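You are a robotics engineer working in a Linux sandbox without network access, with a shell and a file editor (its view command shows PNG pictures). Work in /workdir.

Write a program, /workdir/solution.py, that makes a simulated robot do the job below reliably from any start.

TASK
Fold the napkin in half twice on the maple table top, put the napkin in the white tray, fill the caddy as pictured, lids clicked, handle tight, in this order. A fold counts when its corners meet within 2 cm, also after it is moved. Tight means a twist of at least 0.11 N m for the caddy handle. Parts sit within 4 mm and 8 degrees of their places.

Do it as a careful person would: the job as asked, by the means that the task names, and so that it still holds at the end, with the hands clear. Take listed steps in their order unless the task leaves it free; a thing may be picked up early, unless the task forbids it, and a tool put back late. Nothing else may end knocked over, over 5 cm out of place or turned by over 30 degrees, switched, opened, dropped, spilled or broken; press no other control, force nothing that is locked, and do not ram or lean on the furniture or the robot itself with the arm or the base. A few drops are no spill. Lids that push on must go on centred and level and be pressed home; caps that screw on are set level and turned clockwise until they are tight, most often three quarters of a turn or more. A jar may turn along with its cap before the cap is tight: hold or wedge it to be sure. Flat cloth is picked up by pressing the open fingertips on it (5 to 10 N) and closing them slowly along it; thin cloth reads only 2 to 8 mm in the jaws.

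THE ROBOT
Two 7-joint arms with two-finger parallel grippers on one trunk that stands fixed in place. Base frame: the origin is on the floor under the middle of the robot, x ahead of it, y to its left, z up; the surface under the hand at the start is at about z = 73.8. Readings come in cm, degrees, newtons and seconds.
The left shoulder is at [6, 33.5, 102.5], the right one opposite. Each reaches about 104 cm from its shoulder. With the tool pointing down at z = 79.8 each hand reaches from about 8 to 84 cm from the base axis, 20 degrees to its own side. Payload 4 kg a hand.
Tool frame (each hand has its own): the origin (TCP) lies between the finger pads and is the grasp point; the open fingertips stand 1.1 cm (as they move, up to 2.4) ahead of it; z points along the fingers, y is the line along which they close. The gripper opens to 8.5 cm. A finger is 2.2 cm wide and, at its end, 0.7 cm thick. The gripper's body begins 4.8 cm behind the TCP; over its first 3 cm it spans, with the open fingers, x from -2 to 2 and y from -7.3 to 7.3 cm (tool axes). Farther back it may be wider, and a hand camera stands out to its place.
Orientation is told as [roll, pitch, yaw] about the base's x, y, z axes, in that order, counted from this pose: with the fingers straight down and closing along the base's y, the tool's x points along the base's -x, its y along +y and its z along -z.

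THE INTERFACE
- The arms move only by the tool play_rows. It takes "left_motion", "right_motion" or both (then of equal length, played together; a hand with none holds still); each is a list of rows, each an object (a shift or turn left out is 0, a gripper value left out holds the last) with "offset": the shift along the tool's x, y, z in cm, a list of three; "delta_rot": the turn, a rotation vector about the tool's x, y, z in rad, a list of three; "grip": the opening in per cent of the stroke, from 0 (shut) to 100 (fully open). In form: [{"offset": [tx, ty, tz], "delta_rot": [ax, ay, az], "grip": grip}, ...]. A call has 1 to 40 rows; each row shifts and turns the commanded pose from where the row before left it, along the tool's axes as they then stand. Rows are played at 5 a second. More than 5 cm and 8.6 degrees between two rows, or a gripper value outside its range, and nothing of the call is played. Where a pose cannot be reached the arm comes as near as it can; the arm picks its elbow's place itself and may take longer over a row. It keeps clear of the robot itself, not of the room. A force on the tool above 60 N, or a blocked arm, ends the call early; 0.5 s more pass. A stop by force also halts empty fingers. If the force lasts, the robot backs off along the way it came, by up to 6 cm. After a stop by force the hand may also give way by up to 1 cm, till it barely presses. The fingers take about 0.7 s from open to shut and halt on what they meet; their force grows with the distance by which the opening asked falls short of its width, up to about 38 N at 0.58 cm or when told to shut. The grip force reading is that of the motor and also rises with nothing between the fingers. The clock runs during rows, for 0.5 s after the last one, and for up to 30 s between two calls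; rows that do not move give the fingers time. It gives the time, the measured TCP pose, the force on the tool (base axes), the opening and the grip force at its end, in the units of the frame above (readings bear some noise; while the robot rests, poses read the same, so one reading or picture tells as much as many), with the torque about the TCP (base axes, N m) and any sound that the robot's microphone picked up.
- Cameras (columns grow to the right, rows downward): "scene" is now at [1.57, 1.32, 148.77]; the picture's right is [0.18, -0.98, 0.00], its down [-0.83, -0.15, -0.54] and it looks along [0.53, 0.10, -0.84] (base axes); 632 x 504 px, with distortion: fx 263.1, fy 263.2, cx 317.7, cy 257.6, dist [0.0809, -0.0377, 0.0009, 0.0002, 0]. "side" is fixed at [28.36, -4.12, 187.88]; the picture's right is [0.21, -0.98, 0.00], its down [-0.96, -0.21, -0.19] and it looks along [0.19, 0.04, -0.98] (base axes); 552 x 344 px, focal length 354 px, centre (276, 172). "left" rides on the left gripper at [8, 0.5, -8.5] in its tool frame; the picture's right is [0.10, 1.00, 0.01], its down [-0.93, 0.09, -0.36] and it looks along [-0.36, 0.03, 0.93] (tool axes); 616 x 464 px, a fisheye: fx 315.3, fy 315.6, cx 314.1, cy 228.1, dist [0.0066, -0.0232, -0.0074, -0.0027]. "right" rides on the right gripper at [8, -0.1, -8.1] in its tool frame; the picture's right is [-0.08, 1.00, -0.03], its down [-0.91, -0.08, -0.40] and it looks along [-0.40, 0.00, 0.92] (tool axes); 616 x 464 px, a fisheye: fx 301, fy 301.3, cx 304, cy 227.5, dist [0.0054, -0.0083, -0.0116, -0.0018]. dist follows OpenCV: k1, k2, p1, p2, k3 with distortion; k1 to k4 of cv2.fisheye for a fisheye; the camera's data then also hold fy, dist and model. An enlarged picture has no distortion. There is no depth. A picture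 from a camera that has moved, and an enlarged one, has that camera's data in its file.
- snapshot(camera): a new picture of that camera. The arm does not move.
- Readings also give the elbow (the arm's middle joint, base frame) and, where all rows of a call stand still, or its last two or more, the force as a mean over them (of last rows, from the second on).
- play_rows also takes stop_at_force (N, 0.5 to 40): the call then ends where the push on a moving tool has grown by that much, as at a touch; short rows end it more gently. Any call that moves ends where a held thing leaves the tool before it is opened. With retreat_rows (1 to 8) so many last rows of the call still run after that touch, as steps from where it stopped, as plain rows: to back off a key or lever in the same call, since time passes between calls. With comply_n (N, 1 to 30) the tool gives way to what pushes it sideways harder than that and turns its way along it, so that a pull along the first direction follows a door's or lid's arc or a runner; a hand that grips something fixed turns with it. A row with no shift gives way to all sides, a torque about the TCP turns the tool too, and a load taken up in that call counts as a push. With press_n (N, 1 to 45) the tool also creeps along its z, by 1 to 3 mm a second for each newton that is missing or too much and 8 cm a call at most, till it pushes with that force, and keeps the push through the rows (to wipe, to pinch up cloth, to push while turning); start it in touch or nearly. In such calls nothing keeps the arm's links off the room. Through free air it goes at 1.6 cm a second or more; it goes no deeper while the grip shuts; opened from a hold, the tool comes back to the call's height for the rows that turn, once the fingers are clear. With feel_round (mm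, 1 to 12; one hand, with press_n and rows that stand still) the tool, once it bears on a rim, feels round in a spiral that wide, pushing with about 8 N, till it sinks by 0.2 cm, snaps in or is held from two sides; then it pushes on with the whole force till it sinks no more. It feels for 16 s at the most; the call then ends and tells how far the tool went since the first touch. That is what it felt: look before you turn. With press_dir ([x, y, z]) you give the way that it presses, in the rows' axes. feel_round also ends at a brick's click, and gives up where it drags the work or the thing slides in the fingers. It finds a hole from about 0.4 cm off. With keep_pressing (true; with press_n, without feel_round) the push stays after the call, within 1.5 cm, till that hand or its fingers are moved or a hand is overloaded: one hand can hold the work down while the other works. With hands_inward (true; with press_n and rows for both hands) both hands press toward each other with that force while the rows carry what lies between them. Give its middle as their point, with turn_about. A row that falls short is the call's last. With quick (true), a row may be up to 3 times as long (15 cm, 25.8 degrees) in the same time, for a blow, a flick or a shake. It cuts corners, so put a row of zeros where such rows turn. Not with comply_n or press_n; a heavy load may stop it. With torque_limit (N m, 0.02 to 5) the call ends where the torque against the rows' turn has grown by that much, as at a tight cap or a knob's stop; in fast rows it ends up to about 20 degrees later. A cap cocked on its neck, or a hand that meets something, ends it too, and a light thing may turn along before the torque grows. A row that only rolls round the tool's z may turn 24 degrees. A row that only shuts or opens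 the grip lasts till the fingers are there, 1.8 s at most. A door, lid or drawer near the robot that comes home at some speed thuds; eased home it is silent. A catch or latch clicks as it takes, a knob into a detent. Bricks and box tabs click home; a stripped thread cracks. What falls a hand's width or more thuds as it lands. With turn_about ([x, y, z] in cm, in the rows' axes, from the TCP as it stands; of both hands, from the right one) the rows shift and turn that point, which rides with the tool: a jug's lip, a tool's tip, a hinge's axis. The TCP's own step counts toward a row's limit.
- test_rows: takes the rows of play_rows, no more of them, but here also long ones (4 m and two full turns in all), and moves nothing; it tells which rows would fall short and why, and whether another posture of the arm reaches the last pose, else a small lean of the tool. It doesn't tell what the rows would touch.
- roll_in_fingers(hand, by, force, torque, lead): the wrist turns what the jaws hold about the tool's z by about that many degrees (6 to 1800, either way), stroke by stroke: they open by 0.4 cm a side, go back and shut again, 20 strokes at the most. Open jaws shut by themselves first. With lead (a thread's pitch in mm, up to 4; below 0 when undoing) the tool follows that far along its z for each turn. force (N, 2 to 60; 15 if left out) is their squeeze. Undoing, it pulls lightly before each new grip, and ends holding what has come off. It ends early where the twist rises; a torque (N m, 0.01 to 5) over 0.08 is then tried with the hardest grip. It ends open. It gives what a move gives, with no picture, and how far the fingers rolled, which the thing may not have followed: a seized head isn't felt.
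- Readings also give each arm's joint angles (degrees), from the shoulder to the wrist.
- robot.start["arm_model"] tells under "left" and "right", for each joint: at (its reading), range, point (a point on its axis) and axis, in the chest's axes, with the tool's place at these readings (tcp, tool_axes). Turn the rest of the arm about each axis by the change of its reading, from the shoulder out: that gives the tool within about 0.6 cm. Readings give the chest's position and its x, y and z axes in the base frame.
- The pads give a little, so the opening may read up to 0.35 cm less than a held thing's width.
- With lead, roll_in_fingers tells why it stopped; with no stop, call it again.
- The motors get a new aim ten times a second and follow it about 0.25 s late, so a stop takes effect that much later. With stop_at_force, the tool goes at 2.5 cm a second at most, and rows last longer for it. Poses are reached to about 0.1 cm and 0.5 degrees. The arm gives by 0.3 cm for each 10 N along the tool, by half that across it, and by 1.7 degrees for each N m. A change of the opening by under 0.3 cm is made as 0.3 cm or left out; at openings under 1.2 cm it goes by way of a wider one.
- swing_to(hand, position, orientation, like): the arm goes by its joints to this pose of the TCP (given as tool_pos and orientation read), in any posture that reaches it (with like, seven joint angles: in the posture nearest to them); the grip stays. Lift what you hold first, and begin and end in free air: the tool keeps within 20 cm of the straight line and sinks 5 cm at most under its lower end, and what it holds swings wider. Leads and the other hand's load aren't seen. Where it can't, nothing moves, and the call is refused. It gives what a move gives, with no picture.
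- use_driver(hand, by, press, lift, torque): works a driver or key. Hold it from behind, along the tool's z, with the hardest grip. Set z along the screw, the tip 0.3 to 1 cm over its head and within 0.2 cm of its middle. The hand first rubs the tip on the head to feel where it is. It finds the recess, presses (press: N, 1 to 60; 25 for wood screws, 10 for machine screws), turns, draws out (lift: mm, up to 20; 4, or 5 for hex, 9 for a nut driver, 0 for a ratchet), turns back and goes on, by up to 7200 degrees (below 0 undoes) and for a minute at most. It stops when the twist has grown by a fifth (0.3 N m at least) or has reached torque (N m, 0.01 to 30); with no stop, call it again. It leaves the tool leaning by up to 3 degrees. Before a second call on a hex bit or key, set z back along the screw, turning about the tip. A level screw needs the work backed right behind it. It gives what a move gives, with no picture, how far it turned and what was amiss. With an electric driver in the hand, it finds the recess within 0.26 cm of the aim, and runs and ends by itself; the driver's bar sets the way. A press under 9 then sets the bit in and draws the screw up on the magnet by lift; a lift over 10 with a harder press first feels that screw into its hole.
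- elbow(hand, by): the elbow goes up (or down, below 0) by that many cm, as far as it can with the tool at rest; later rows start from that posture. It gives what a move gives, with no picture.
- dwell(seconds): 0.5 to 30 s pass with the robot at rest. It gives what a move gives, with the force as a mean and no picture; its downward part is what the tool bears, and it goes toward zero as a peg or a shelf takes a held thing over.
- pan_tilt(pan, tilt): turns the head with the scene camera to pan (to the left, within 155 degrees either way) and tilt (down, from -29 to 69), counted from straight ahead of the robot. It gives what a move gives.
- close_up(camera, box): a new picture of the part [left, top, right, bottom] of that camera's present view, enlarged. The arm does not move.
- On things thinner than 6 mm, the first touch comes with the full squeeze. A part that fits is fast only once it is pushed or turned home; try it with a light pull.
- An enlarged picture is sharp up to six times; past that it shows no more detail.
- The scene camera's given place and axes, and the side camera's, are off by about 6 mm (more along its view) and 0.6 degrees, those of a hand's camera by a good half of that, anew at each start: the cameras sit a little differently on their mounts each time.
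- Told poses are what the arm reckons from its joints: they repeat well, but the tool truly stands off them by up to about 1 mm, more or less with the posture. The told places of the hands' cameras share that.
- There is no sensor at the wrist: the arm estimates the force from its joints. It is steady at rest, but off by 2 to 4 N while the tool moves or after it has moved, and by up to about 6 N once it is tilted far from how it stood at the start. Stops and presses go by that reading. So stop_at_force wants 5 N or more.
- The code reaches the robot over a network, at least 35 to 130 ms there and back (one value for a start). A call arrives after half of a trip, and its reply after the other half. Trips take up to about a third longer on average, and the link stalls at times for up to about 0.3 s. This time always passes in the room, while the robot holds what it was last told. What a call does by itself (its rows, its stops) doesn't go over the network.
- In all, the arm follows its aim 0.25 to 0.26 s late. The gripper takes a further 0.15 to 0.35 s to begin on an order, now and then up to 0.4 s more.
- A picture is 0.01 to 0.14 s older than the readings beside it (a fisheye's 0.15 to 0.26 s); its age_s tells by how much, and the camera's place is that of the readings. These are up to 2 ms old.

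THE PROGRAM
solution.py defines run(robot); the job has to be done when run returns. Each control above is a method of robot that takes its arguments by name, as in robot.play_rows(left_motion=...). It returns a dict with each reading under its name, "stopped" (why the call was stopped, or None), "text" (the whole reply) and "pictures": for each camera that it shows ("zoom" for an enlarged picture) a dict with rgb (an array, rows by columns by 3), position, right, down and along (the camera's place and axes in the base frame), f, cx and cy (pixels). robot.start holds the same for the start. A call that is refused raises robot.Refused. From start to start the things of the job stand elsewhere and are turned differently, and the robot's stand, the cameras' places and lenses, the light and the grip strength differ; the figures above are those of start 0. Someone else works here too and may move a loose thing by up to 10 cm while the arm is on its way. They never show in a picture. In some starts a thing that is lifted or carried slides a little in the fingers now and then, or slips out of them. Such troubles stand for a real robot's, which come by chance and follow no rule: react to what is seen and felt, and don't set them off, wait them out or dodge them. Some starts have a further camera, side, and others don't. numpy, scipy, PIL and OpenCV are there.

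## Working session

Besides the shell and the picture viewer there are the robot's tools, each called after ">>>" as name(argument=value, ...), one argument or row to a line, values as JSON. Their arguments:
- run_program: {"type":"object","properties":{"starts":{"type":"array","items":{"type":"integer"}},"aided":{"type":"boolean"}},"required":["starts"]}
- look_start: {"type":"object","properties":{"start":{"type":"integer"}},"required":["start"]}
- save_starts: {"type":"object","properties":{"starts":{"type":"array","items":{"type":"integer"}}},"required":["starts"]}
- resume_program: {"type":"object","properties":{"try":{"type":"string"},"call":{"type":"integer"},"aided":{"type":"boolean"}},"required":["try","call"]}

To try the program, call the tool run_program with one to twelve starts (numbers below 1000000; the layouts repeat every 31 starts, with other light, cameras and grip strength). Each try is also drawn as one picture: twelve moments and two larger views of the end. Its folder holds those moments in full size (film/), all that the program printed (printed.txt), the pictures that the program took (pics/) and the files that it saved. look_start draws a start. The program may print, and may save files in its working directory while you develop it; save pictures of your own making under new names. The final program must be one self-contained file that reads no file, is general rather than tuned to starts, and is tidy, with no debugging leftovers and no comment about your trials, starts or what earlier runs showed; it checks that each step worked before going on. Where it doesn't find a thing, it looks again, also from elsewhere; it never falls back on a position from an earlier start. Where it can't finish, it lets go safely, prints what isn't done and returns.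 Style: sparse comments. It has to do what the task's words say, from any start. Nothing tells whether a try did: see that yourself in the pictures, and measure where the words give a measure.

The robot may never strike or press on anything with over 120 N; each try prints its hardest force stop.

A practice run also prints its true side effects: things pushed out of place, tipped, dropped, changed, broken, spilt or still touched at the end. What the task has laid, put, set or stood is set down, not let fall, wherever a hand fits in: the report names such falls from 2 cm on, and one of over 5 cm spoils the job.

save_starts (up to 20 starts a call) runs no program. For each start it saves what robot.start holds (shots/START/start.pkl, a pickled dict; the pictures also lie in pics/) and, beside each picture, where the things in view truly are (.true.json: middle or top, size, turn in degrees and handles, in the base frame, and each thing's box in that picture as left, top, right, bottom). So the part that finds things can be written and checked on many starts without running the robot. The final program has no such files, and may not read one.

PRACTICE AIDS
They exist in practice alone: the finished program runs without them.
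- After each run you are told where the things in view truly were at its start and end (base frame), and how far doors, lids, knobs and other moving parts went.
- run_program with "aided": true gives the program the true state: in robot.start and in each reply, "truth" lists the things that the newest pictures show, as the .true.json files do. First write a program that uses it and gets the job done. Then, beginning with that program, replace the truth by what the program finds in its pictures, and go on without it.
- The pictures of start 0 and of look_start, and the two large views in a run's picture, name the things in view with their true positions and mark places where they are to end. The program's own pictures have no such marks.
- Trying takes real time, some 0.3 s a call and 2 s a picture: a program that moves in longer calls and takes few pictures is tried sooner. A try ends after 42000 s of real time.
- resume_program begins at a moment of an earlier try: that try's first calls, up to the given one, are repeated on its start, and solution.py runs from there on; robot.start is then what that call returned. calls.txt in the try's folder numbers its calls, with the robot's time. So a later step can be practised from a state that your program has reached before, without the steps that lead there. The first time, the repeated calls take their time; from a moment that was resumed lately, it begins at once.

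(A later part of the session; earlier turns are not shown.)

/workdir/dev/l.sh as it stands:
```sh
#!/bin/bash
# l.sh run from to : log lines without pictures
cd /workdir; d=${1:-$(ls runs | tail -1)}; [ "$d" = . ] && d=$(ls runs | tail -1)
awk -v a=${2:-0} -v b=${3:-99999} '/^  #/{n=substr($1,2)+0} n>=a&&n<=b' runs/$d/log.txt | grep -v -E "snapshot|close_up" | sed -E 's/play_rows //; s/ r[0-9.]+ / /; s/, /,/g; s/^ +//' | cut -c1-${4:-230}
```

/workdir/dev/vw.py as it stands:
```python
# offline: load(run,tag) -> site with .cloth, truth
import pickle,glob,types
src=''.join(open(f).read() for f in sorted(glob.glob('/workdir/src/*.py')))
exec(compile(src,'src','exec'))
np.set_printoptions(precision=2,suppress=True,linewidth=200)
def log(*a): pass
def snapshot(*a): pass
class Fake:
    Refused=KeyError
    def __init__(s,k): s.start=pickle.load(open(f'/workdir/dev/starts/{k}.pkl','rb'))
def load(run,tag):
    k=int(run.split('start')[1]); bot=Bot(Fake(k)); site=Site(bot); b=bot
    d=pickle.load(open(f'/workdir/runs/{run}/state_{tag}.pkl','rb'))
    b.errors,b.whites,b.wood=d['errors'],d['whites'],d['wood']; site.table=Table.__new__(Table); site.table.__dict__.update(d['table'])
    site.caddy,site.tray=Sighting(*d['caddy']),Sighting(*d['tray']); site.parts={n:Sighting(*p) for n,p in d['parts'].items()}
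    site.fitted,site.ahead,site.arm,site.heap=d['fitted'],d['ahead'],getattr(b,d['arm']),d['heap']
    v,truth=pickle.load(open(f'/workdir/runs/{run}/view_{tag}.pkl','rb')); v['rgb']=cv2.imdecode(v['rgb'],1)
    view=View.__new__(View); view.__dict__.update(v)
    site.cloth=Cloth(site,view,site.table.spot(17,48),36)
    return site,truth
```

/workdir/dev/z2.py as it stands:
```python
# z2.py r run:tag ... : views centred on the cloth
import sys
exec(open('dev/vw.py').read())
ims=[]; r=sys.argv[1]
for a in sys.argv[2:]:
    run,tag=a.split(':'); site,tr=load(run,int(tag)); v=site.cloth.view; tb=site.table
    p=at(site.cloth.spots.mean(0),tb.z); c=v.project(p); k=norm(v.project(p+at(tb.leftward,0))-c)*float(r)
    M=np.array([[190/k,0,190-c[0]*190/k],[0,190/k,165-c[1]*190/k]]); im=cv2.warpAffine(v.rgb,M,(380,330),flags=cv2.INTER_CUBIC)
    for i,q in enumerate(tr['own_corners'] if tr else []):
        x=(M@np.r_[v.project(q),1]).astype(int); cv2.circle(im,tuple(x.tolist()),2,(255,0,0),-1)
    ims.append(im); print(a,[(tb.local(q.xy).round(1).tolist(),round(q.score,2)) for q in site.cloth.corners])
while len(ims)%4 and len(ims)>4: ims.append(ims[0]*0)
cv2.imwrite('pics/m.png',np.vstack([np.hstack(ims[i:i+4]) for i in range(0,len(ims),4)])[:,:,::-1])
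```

```bash
cd /workdir && dev/l.sh 113_start14 327 356 250; echo; dev/l.sh 113_start3 287 296 250; cat src/b_robot.py
```

```text
opened -1.0,61.8,-4.4 -1.1,30.1,-4.6 -0.4,30.2,-4.7 -0.2,61.9,-4.6 g 4.0 4.0 call 327
slide right 2
#328  t683.3 R [49.58,-8.85,80.8] [-0.1,0.1,173.4] F[1.9,1.7,2.1] g6.01 j[26,41,-4,94,4,44,-39] 
#329  t684.9 R [49.59,-8.93,75.84] [0.0,-0.1,173.0] F[0.1,-0.4,1.9] g6.01 j[26,46,-4,96,4,38,-39] 
#330 {'press_n': 5} t689.1 R [55.18,-7.93,75.08] [0.0,-0.2,-177.9] F[-0.7,0.1,4.7] g6.01 j[23,52,-6,83,7,45,-30] 
#331  t690.5 R [55.12,-7.86,81.06] [0.0,-0.1,-177.9] F[-0.4,0.1,1.1] g6.01 j[23,47,-7,82,6,52,-30] 
#332  t694.7 L [35.42,51.62,107.07] [0.0,0.0,-147.5] F[2.0,0.3,-0.6] g4.0 j[-37,6,-5,96,1,78,-1] R [26.17,-61.82,106.97] [0.0,0.2,125.2] F[-0.3,1.6,1.2] g6.01 j[-32,6,26,97,-3,78,4] 
NAP 30 call 334 0.41 -1.0,61.8,-4.4 -1.3,30.3,-4.5 -0.4,30.2,-4.6 -0.3,61.9,-4.6 near [0.7 0.8 0.8 0.7] spread 31.6
packet [[-3.5,62.4],[-3.6,29.8]] [ 32.52  14.87 477.36   0.83]
slide right 2
#335  t699.0 R [51.22,-10.37,80.89] [0.1,-0.1,172.8] F[-0.2,-0.5,2.8] g6.01 j[23,42,-5,92,5,46,-38] 
#336  t700.8 R [51.26,-10.42,75.86] [-0.4,-0.1,173.2] F[-0.2,0.5,2.5] g6.01 j[23,47,-5,94,5,39,-37] 
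#337 {'press_n': 5} t704.5 R [55.26,-9.12,75.13] [0.0,0.0,-177.9] F[-1.4,-0.1,5.2] g6.01 j[22,52,-7,84,8,44,-29] 
#338  t705.9 R [55.32,-9.15,81.02] [0.0,0.1,-177.9] F[-0.5,-0.9,2.1] g6.01 j[22,46,-7,83,7,51,-29] 
#339  t709.7 R [25.85,-61.55,107.08] [0.1,0.0,124.8] F[1.0,1.1,1.4] g6.01 j[-33,5,25,97,-2,78,3] 
NAP 31 call 341 0.46 -1.4,61.3,-4.3 -2.3,30.5,-1.5 -1.8,30.4,-2.2 -0.6,61.3,-4.5 near [0.8 0.9 0.9 0.8] spread 31.1
packet [[-3.8,62.3],[-3.1,30.0]] [ 32.29  15.86 506.23   0.87]
slide right 2
#342  t714.2 R [51.53,-9.7,80.75] [0.1,0.2,174.2] F[0.0,0.2,1.9] g6.01 j[23,43,-6,91,6,46,-38] 
#343  t715.8 R [51.49,-9.7,75.84] [0.1,0.2,174.2] F[1.0,0.1,3.7] g6.01 j[24,48,-5,93,6,40,-38] 
#344 {'press_n': 5} t719.4 R [55.36,-8.59,75.14] [-0.3,-0.3,-177.6] F[-0.4,0.9,3.8] g6.01 j[22,52,-8,83,8,45,-30] 
#345  t720.8 R [55.32,-8.63,81.15] [-0.4,-0.2,-177.6] F[-1.1,-0.4,0.0] g6.01 j[21,47,-8,82,7,52,-29] 
#346  t725.1 R [26.1,-61.5,107.2] [0.1,-0.1,124.9] F[-0.5,-0.4,0.9] g6.01 j[-33,5,24,96,-2,79,3] 
NAP 32 call 348 0.46 -1.4,61.3,-4.3 -2.3,30.5,-1.4 -1.8,30.4,-2.1 -0.6,61.3,-4.5 near [0.8 0.9 0.9 0.8] spread 31.1
packet [[-3.8,62.3],[-3.1,30.0]] [ 32.29  15.87 506.54   0.87]
slide right 2
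#349  t730.4 R [51.45,-9.81,80.59] [0.3,0.0,174.4] F[-0.6,1.9,3.2] g6.01 j[22,43,-8,91,8,46,-39] 
#350  t732.0 R [51.48,-9.67,75.84] [-0.1,0.0,174.4] F[0.3,0.1,2.9] g6.01 j[22,48,-7,93,8,40,-39] 
#351 {'press_n': 5} t735.6 R [55.37,-8.64,75.1] [0.1,-0.1,-178.0] F[-1.9,0.4,4.9] g6.01 j[21,52,-9,83,10,45,-32] 
#352  t736.9 R [55.24,-8.56,80.96] [0.1,-0.1,-178.1] F[-1.2,0.6,1.6] g6.01 j[21,47,-10,82,9,52,-31] 
#353  t741.3 R [26.25,-61.76,106.79] [-0.1,-0.1,125.1] F[-0.5,0.2,2.4] g6.01 j[-36,6,22,97,-2,78,3] 
NAP 33 call 355 0.48 -2.0,60.8,-3.8 0.2,30.2,0.1 -0.1,30.1,-0.0 -1.4,60.9,-4.0 near [0.6 0.3 0.3 0.6] spread 31.2
packet [[-4.4,61.6],[-0.2,29.8]] [ 32.1   16.41 526.23   0.8 ]
slide right 2
#356  t746.6 R [52.98,-6.64,80.82] [0.3,0.2,-179.3] F[0.3,0.1,0.0] g6.01 j[23,46,-11,85,11,50,-37] 

#287  t596.8 L [27.87,12.61,76.1] [10.2,0.0,97.8] F[-0.5,-0.3,-0.5] g4.0 j[5,45,-43,126,43,32,2] R [31.24,-18.37,76.04] [-10.0,1.0,-79.6] F[2.3,0.9,0.5] g4.04 j[3,41,-32,126,33,32,41] 
#288  t598.1 L [27.91,12.65,84.15] [10.1,0.0,97.9] F[-0.8,-0.8,-1.2] g4.0 j[-4,37,-57,123,31,46,10] R [31.19,-18.45,84.12] [-9.9,1.0,-79.7] F[0.4,-0.2,-1.6] g4.04 j[-6,31,-43,122,22,45,48] 
opened -1.9,60.8,-3.2 -1.8,60.8,-3.1 -1.0,29.2,-4.4 -1.2,29.1,-4.2 g 4.0 4.04 call 289
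slide right 3
#290  t601.7 R [33.85,0.62,80.79] [-0.8,0.1,-173.9] F[1.1,-3.7,0.3] g6.04 j[45,36,-7,107,6,37,-50] 
#291  t603.2 R [33.9,0.76,75.92] [-0.5,-0.3,-174.1] F[2.1,-2.1,1.7] g6.04 j[46,42,-6,108,7,30,-50] 
#292 {'press_n': 5} t605.3 R [33.87,0.75,75.58] [-0.3,-0.5,-174.1] F[2.6,-1.6,1.9] g6.04 j[34,45,-23,107,29,34,-70] 
#293  t606.7 R [33.88,0.62,81.36] [0.0,-0.5,-173.9] F[4.0,-4.4,-6.0] g6.04 j[32,39,-27,105,24,42,-66] 
#294  t610.5 L [33.84,53.87,107.79] [-1.3,0.2,-141.9] F[-0.6,0.7,-0.6] g4.0 j[-69,8,-38,94,6,80,-8] R [32.96,-54.35,107.84] [0.2,0.9,141.5] F[1.7,1.6,0.3] g6.04 j[-36,4,2,96,0,79,0] 
NAP 25 call 296 0.41 -1.9,60.8,-3.2 -1.8,60.8,-3.1 -1.0,29.2,-4.4 -1.1,29.1,-4.2 near [0.1 0.1 0.3 0.3] spread 31.8
packet [[-2.9,61.2],[-2.9,28.6]] [ 32.6   14.49 470.95   0.91]
take -149 (4.5,7,False) 


STROKE = 8.5
UPPER_ARM, FOREARM, WRIST = 42.1, 31.5, 30.95
CROUCH, STRETCH = 26., 72.


class Arm:
    """Readings and kinematics of one arm."""

    def __init__(self, bot, name, model):
        self.bot, self.name = bot, name
        self.side = 1 if name == 'left' else -1
        pivots = np.array(model['point']) + bot.state['chest position']
        self.shoulder = at(pivots[0], pivots[1][2])

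    def reading(self, key):
        return np.array(self.bot.state[f'{self.name}_{key}'], float)

    pos = property(lambda self: self.reading('tool_pos'))
    joints = property(lambda self: self.reading('joint angles'))
    force = property(lambda self: self.reading('force'))
    gap = property(lambda self: float(self.reading('finger_gap')))
    tip = property(lambda self: self.pos + self.axes[:, 2] * tip_reach(self.gap))
    other = property(lambda self: self.bot.right if self.side > 0 else self.bot.left)

    @property
    def axes(self):
        return Rotation.from_euler('xyz', self.reading('orientation'), degrees=True).as_matrix() @ TOOL_DOWN

    def stretch(self, pos, R):
        return norm(pos - WRIST * R[:, 2] - self.shoulder)

    def bearing(self, pos, R=TOOL_DOWN):
        return heading(at(pos, 0) - WRIST * R[:, 2] - self.shoulder)

    def roll_of(self, pos, R):
        """The wrist's roll at a pose, roughly; its stops lie near +-175 degrees."""
        return wrap(yaw_and_lean(R)[0] - self.bearing(pos, R) - self.side * 174)

    def strain(self, pos, axes, yaws):
        """How awkward each of many poses is for the arm."""
        wrists = pos - WRIST * axes[..., 2] - self.shoulder
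        stretch = np.linalg.norm(wrists, axis=-1)
        bearing = np.arctan2(wrists[..., 1], wrists[..., 0])
        roll = np.abs(wrap(yaws - np.degrees(bearing) - self.side * 174))
        crook = np.arccos(np.clip((stretch ** 2 + FOREARM ** 2 - UPPER_ARM ** 2) / (2 * stretch * FOREARM), -1, 1))
        slope = np.arcsin(wrists[..., 2] / stretch) - crook
        forearm = np.stack([np.cos(slope) * np.cos(bearing), np.cos(slope) * np.sin(bearing), np.sin(slope)], -1)
        bend = np.degrees(np.arccos(np.clip((forearm * axes[..., 2]).sum(-1), -1, 1)))
        return (5 * np.maximum(0, stretch - 70) + 60 * np.maximum(0, stretch - STRETCH)
                + 6 * np.maximum(0, 32 - stretch) + 60 * np.maximum(0, CROUCH - stretch)
                + 2 * np.maximum(0, roll - 130) + 0.03 * roll + 6 * np.maximum(0, bend - 108))

    def within_reach(self, pos, R):
        """The nearest pose on the same level that the arm reaches."""
        wrist = pos - WRIST * R[:, 2] - self.shoulder
        limits = np.sqrt(np.maximum(0, np.square([CROUCH, STRETCH]) - wrist[2] ** 2))
        return pos + at(unit(wrist[:2]) * np.clip(norm(wrist[:2]), *limits) - wrist[:2], 0)

    def detour(self, pos, R, start, speed):
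        """A path that bends round the shoulder where the wrist would come too near to it."""
        poses = [start]
        for point, axes in self.path(pos, R, start, speed):
            poses += self.path(self.within_reach(point, axes), axes, poses[-1], 4.9)
        return poses[1:]

    def path(self, pos, R=None, start=None, speed=4.5, rows=None):
        """Poses on a straight line, the wrist rolling the way round that its stops allow."""
        p0, R0 = start or (self.pos, self.axes)
        pos, R = np.asarray(pos, float), R0 if R is None else R
        (yaw0, lean0), (yaw1, lean1) = yaw_and_lean(R0), yaw_and_lean(R)
        roll0 = self.roll_of(p0, R0)
        if angle_between(R0, self.axes) < 20:
            roll0 += 360 * round((-self.side * self.joints[6] - roll0) / 360)
        swung = wrap(self.bearing(pos, R) - self.bearing(p0, R0))
        sweep = wrap(yaw1 - yaw0)
        roll1 = roll0 + sweep - swung
        if abs(roll1) > 180 and abs(sweep) > 2:
            sweep -= 360 * np.sign(roll1)
        swing = norm(lean1 - lean0)
        least = int(np.ceil(max(1, norm(pos - p0) / speed, np.hypot(abs(sweep) + 0.4 * swing, swing) / 8)))
        n = max(least, rows or 0)
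        return [(p0 + (pos - p0) * s, tool(yaw0 + sweep * s, lean0 + (lean1 - lean0) * s))
                for s in np.arange(1, n + 1) / n]

    def rows(self, poses, gaps=None):
        p0, R0 = self.pos, self.axes
        rows = []
        for i, (p, R) in enumerate(poses):
            rows.append({'offset': (R0.T @ (p - p0)).tolist(), 'delta_rot': rotvec(R0.T @ R).tolist()})
            if gaps is not None:
                rows[-1]['grip'] = float(np.clip(100 * np.broadcast_to(gaps, len(poses))[i] / STROKE, 0, 100))
            p0, R0 = p, R
        return rows

    def play(self, rows, **options):
        return self.bot.play({self: rows}, **options)

    def move(self, pos, R=None, gap=None, speed=4.5, settle=0, **options):
        poses = self.path(pos, R, speed=speed)
        return self.play(self.rows(poses + poses[-1:] * settle, gap), **options)

    def shift(self, by, **options):
        return self.move(self.pos + by, **options)

    def grip(self, gap):
        return self.play([{'grip': float(np.clip(100 * gap / STROKE, 0, 100))}])

    def raise_elbow(self):
        if abs(self.joints[2]) > 12:
            with contextlib.suppress(Trouble):
                self.bot.call('elbow', hand=self.name, by=25)

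    def swing(self, pos, R):
        """Go to a pose by the joints, into the posture with the elbow up."""
        angles = Rotation.from_matrix(R @ TOOL_DOWN).as_euler('xyz', degrees=True)
        posture = [-self.side * self.bearing(pos, R), 30, 0, 70, 0, 80, -self.side * self.roll_of(pos, R)]
        self.bot.call('swing_to', hand=self.name, position=pos.tolist(), orientation=angles.tolist(), like=posture)


class Bot:
    """The robot's controls with its latest readings."""

    def __init__(self, robot):
        self.robot = robot
        self.state = dict(robot.start)
        self.left, self.right = self.arms = [Arm(self, n, robot.start['arm_model'][n]) for n in ('left', 'right')]
        self.views = {name: View(p) for name, p in robot.start['pictures'].items()}
        self.mounts = {a.name: (a.axes.T @ (self.views[a.name].eye - a.pos), self.views[a.name].axes @ a.axes)
                       for a in self.arms}
        self.errors = {camera: np.zeros(6) for camera in self.views}
        self.whites = {camera: 0j for camera in self.views}
        self.wood = 0j
        self.clicks = 0

    def call(self, control, **arguments):
        try:
            reply = getattr(self.robot, control)(**arguments)
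        except self.robot.Refused as refusal:
            raise Trouble(f'the robot refused a move: {refusal}') from refusal
        self.state.update(reply)
        self.clicks += bool(re.search(r'heard.*(snap|click)', reply.get('text') or ''))
        return reply

    def play(self, motions, **options):
        """Play rows of one or both arms; gives why they were stopped, or None."""
        count = max(len(rows) for rows in motions.values())
        for first in range(0, count, 40):
            parts = {f'{arm.name}_motion': (rows + [{}] * (count - len(rows)))[first:first + 40]
                     for arm, rows in motions.items()}
            stopped = self.call('play_rows', **parts, **options)['stopped']
            if stopped:
                return stopped
        return None

    def move_both(self, goals, speed=4.5, gap=None, **options):
        n = max(len(arm.path(*goal, speed=speed)) for arm, goal in goals.items())
        return self.play({arm: arm.rows(arm.path(*goal, rows=n), gap) for arm, goal in goals.items()}, **options)

    def wait(self, seconds):
        self.call('dwell', seconds=seconds)

    def look(self, camera):
        self.views[camera] = View(self.call('snapshot', camera=camera)['pictures'][camera])
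        return self.corrected(camera, self.views[camera])

    def corrected(self, camera, view):
        view = view.remounted(self.errors[camera], self.lens(camera).axes)
        view.white, view.wood = self.whites[camera], self.wood
        return view

    def lens(self, camera):
        """The camera's present geometry as told, without taking a picture."""
        view = copy.copy(self.views[camera])
        if camera in self.mounts:
            arm = getattr(self, camera)
            view.eye, view.axes = arm.pos + arm.axes @ self.mounts[camera][0], self.mounts[camera][1] @ arm.axes.T
        return view

    def enlarge(self, camera, middle, share):
        size = self.views[camera].size
        half = size * share / 2
        middle = np.clip(middle, half, size - half)
        box = [int(round(v)) for v in (*(middle - half), *(middle + half))]
        return self.corrected(camera, View(self.call('close_up', camera=camera, box=box)['pictures']['zoom']))

    def zoom(self, camera, point, radius):
        lens = self.lens(camera)
        offset = np.asarray(point) - lens.eye
        depth = norm(offset) if camera in self.mounts else (offset @ lens.axes[2]) ** 2 / norm(offset)
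        share = np.clip(2 * lens.focal[0] * np.arctan(radius / depth) / lens.size[1], 1 / 6, 0.9)
        return self.enlarge(camera, lens.project(point), share)

    def panorama(self):
        whole, share = self.look('scene'), 0.27
        middles = np.array(list(itertools.product((-1.5, -0.5, 0.5, 1.5), (0.5, -0.5)))) * 0.88 * share * whole.size
        return stitch(whole, [self.enlarge('scene', whole.centre + middle, share) for middle in middles])
```

```bash
cd /workdir && python3 dev/z2.py 20 113_start3:9 113_start3:11 113_start3:12 113_start3:15 113_start3:24 113_start3:25 113_start14:11 113_start14:13 113_start14:14 113_start14:19 113_start14:29 113_start14:35 >/dev/null
```

```text
(no output)
```

View /workdir/pics/m.png

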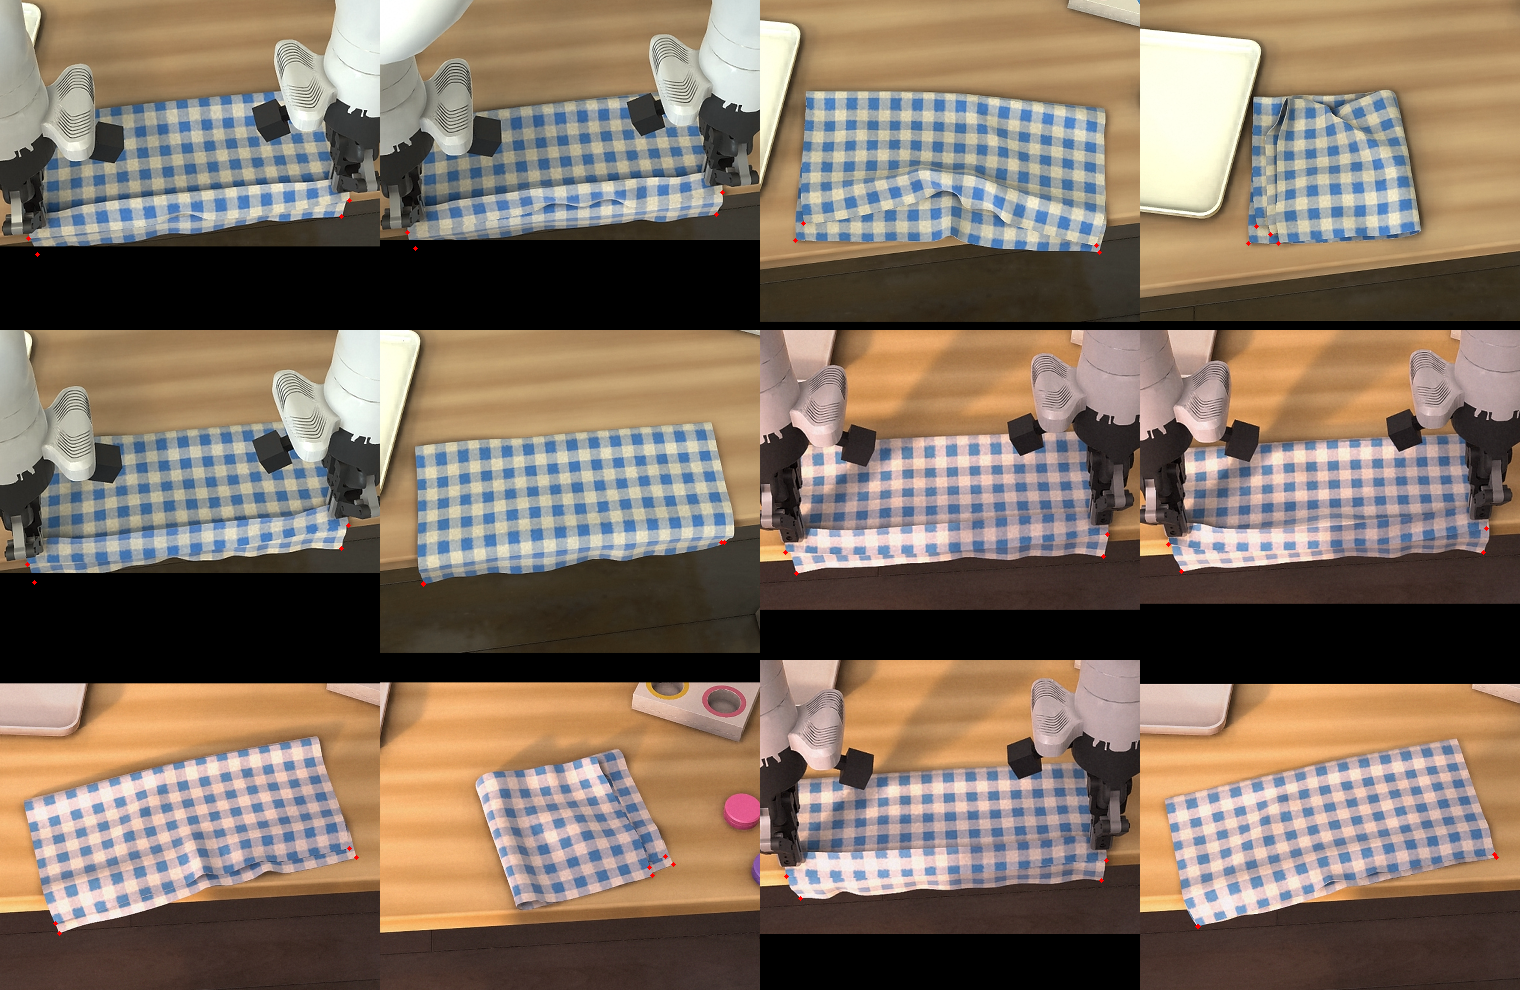

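```bash
cd /workdir && for d in $(ls runs | tail -22); do grep -B1 "^packet" runs/$d/log.txt | grep -v "^--" | paste - - | sed -E "s/^NAP ([0-9]+) call [0-9]+ [0-9.]+ .* near/$d N\1/; s/packet //; s/, /,/g; s/  +/ /g" | cut -c1-170; done; sed -n 1,367p src/e_site.py | grep -n "def " 
```

```text
107_start29 N14 [1.1 0.8 0.8 1.1] spread 31.1	[[-3.9,57.2],[2.0,25.8]] [ 31.95 16.48 529.31]
107_start29 N15 [0.8 0.8 0.8 0.8] spread 31.1	[[-3.1,57.3],[2.0,25.9]] [ 31.85 16.58 530.62]
107_start29 N17 [0.6 0.8 0.8 0.6] spread 1.6	[[0.9,42.6],[2.2,26.0]] [ 16.57 16.59 273.08]
107_start29 N18 [0.8 0.7 0.7 0.8] spread 1.8	[[-3.6,69.2],[3.5,54.4]] [ 16.39 16.58 271.48]
107_start29 N19 [0.7 0.7 0.7 0.7] spread 2.2	[[24.2,83.1],[20.5,74.3]] [ 9.57 19.85 136.22]
110_start29 N20 [0.8 0.8 0.8 0.8] spread 31.1	[[-3.1,57.3],[2.0,25.9]] [ 31.85 16.58 530.71]
110_start29 N22 [1.8 0.8 0.8 2.2] spread 3.3	[[0.5,42.2],[2.3,25.6]] [ 16.75 16.53 278.48]
110_start29 N23 [2.3 0.7 0.7 2.3] spread 3.5	[[-4.0,60.7],[3.2,45.9]] [ 16.41 17.73 290.45]
113_start10 N13 [2.5 2.5 0.8 0.8] spread 30.5	[[-4.0,57.5],[-0.1,26.4]] [ 31.36 16.56 529.9 0.73]
113_start10 N14 [2.4 2.4 0.7 0.7] spread 30.4	[[-4.0,57.0],[2.1,26.3]] [ 31.29 16.85 533.66 0.72]
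113_start10 N15 [1.8 1.8 0.8 0.8] spread 30.2	[[-3.2,57.0],[2.1,26.3]] [ 31.17 16.93 533.36 0.66]
113_start10 N17 [0.6 0.6 0.7 0.7] spread 2.9	[[0.9,42.4],[2.5,26.1]] [ 16.36 17.87 292.25 0.78]
113_start14 N14 [1.5 1.5 1.3 1.3] spread 31.1	[[-4.4,60.2],[2.2,29.1]] [ 31.83 17.04 549.38 0.81]
113_start14 N15 [1.3 1.3 1.3 1.3] spread 31.2	[[-3.0,60.4],[2.3,28.9]] [ 31.98 16.9 548.82 0.81]
113_start14 N16 [1.7 1.7 1.3 1.3] spread 31.9	[[-1.7,61.3],[2.1,29.1]] [ 32.4 16.83 546.79 0.84]
113_start14 N17 [1.7 1.7 1.2 1.2] spread 32.2	[[-3.1,61.1],[2.4,28.8]] [ 32.73 16.84 551.36 0.84]
113_start14 N19 [1. 1. 1.1 1.1] spread 2.8	[[-0.5,44.3],[3.4,27.9]] [ 16.87 17.41 291.15 0.75]
113_start14 N20 [2.1 2.1 1.3 1.3] spread 4.7	[[5.2,52.6],[-6.3,39.1]] [ 17.71 16.98 300.6 0.76]
113_start14 N30 [0.7 0.8 0.8 0.7] spread 31.6	[[-3.5,62.4],[-3.6,29.8]] [ 32.52 14.87 477.36 0.83]
113_start14 N31 [0.8 0.9 0.9 0.8] spread 31.1	[[-3.8,62.3],[-3.1,30.0]] [ 32.29 15.86 506.23 0.87]
113_start14 N32 [0.8 0.9 0.9 0.8] spread 31.1	[[-3.8,62.3],[-3.1,30.0]] [ 32.29 15.87 506.54 0.87]
113_start14 N33 [0.6 0.3 0.3 0.6] spread 31.2	[[-4.4,61.6],[-0.2,29.8]] [ 32.1 16.41 526.23 0.8 ]
113_start14 N34 [0.6 0.3 0.3 0.6] spread 31.2	[[-4.4,61.6],[-0.2,29.8]] [ 32.1 16.39 525.98 0.8 ]
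113_start14 N35 [0.4 0.3 0.3 0.4] spread 31.1	[[-3.9,61.2],[2.3,29.6]] [ 32.2 16.47 534.46 0.8 ]
113_start14 N36 [0.5 0.3 0.3 0.5] spread 31.2	[[-3.9,61.2],[2.3,29.6]] [ 32.2 16.5 535. 0.8]
113_start14 N37 [0.5 0.3 0.3 0.5] spread 31.2	[[-3.9,61.2],[2.3,29.6]] [ 32.2 16.51 535.16 0.8 ]
113_start17 N13 [1. 1. 1.4 1.4] spread 31.1	[[2.1,56.8],[-3.7,25.4]] [ 31.93 16.8 537.19 0.87]
113_start17 N14 [0.9 0.9 1.4 1.4] spread 31.2	[[2.2,56.8],[-3.1,25.4]] [ 31.83 16.76 538.85 0.89]
113_start17 N16 [0.8 1.1 1.2 0.8] spread 1.8	[[1.9,56.7],[1.7,40.3]] [ 16.49 17.71 289.21 0.87]
113_start3 N12 [1.7 1.7 1.6 1.6] spread 30.4	[[1.3,61.7],[-3.7,30.7]] [ 31.35 17.07 539.5 0.65]
113_start3 N13 [1.8 1.8 1.3 1.3] spread 30.4	[[2.0,61.7],[-3.3,30.8]] [ 31.28 16.92 540.72 0.57]
113_start3 N15 [1.8 1.6 1.5 1.5] spread 3.0	[[2.7,62.2],[1.4,44.7]] [ 17.52 17.18 288.94 0.79]
113_start3 N16 [1.9 1.7 1.5 1.5] spread 3.2	[[-3.8,37.7],[3.9,21.3]] [ 18.08 17.05 293.38 0.74]
113_start3 N25 [0.1 0.1 0.3 0.3] spread 31.8	[[-2.9,61.2],[-2.9,28.6]] [ 32.6 14.49 470.95 0.91]
113_start3 N35 [0.7 0.7 0.7 0.7] spread 31.9	[[-2.7,54.8],[-2.8,22.2]] [ 32.6 14.13 460.44 0.91]
21:def hand_balls(gap):
32:def part_posts(name, part):
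38:def tilted(yaws, tilts):
47:    def __init__(self, bot):
55:    def level(self, height):
58:    def well(self, colour):
61:    def in_tray(self, xy, margin):
64:    def posts(self, skip=()):
79:    def room(self, centres, radii, skip=()):
97:    def room_at(self, xy, skip=()):
100:    def clearance(self, pos, axes, gap, skip=(), load=()):
109:    def stances(self, arm, point, depth, yaws, leans, gap, skip=(), best_lean=0.):
118:    def stance(self, *arguments, **options):
121:    def route(self, arm, pos, R, gap=None, skip=(), load=()):
135:    def travel(self, arm, pos, R, gap=None, skip=(), load=()):
149:    def unwind(self, arm, pos, R):
155:    def parking(self, arm):
159:    def park(self, *arms):
172:    def explore(self):
188:    def survey(self):
193:    def take_stock(self):
210:    def look_at_tray(self):
214:    def look_at_cloth(self, middle, radius=22):
220:    def sight(self, view, name, middle, radius, foot=0., allowed=None):
235:    def state_of(self, name):
240:    def add_sightings(self, view, middle, half):
247:    def add_fallen(self, view, name, middle, half):
261:    def unclaimed(self, view, xy, z):
274:    def unrefuted(self, xy):
277:    def off_tray(self, view, xy, z):
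281:    def on_caddy(self, view, xy, z):
284:    def bareness(self, spots, radius):
289:    def feel_table(self):
306:    def landmarks(self, view):
320:    def calibrate(self):
341:    def cast_of(self, view):
349:def adjust_mounts(shots, caddy, parts, table):
353:    def misses(guess):
```

```bash
cd /workdir && sed -n '/def clearance/,/def explore/p' src/e_site.py | head -150
```

```text
    def clearance(self, pos, axes, gap, skip=(), load=()):
        """The room that the hand and its load have at each of many poses."""
        balls = np.vstack([hand_balls(gap), *load])
        centres = pos[:, None] + np.einsum('nij,mj->nmi', axes, balls[:, :3])
        in_channel = np.clip(np.minimum(-self.table.local(centres)[..., 0], centres[..., 0] - STAND_FRONT), 0, None)
        over_table = np.hypot(np.maximum(centres[..., 2] - self.table.z, 0), in_channel) - balls[:, 3]
        over_table = np.where(balls[:, 2] < -4, over_table, 30)
        return np.minimum(self.room(centres, balls[:, 3], skip), over_table).min(1)

    def stances(self, arm, point, depth, yaws, leans, gap, skip=(), best_lean=0.):
        """Poses that have the point this deep along the fingers, each with a cost for strain and lack of room."""
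        axes = tool(yaws, leans)
        pos = point - axes[..., 2] * depth
        room = self.clearance(pos, axes, gap, skip)
        cost = (arm.strain(pos, axes, yaws) + 0.6 * np.linalg.norm(leans - best_lean, axis=1)
                + 80 * np.maximum(0, 0.5 - room) + 5 * np.maximum(0, 2 - room))
        return [Stance(*stance) for stance in zip(cost, pos, axes)]

    def stance(self, *arguments, **options):
        return min(self.stances(*arguments, **options), key=lambda stance: stance.cost)

    def route(self, arm, pos, R, gap=None, skip=(), load=()):
        """Poses that lead up, across and down to a pose, no higher than the things between demand."""
        widest = max(arm.gap, gap or 0)
        for z in min(arm.pos[2], pos[2]) + np.arange(0, 42, 1.5):
            first = arm.within_reach(at(arm.pos, max(z, arm.pos[2])), arm.axes)
            last = arm.within_reach(at(pos, max(z, pos[2])), R)
            across = arm.detour(last, R, (first, arm.axes), 1.5)
            room = self.clearance(*map(np.array, zip(*across)), widest, skip, load)
            if room.min() > 1:
                break
        poses = arm.path(first) if norm(first - arm.pos) > 0.1 else []
        poses += poses[-1:] + arm.detour(last, R, (first, arm.axes), 3.5 if len(load) else 4.5)
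        return poses + (poses[-1:] + arm.path(pos, R, start=poses[-1]) if norm(last - pos) > 0.1 else [])

    def travel(self, arm, pos, R, gap=None, skip=(), load=()):
        for _ in range(2):
            poses = self.route(arm, pos, R, gap, skip, load)
            stopped = arm.play(arm.rows(poses + poses[-1:] * 2, gap))
            if stopped and len(load):
                raise Trouble(stopped)
            if norm(arm.pos - pos) < 0.8 and angle_between(arm.axes, R) < 2.5:
                return
            blocked = norm(arm.force) > 9
            self.unwind(arm, pos, R)
            if blocked:
                break
        raise Trouble(f'the {arm.name} hand does not reach its place')

    def unwind(self, arm, pos, R):
        """Take up a fresh posture high above a pose."""
        arm.move(arm.within_reach(at(arm.pos, max(arm.pos[2], self.level(30))), arm.axes))
        with contextlib.suppress(Trouble):
            arm.swing(arm.within_reach(at(pos, max(pos[2], self.level(34))), R), R)

    def parking(self, arm):
        bearing = arm.side * 38 + self.ahead * (1.5 if arm.side * self.ahead > 0 else 0.5)
        return at(arm.shoulder[:2] + 35 * way(bearing), ROUGH_TABLE_HEIGHT + 33), tool(bearing + 180)

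    def park(self, *arms):
        """Take the hands out of the head camera's view."""
        motions = {}
        for arm in arms or self.bot.arms:
            pos, R = self.parking(arm)
            if norm(arm.pos - pos) > 2:
                motions[arm] = arm.rows(self.route(arm, pos, R) if self.tray else arm.path(pos, R))
        if motions:
            self.bot.play(motions)
        for arm in motions:
            if arm.joints[5] < 0 or arm.joints[1] < -10 or norm(arm.pos - self.parking(arm)[0]) > 5:
                self.unwind(arm, *self.parking(arm))

    def explore(self):
```

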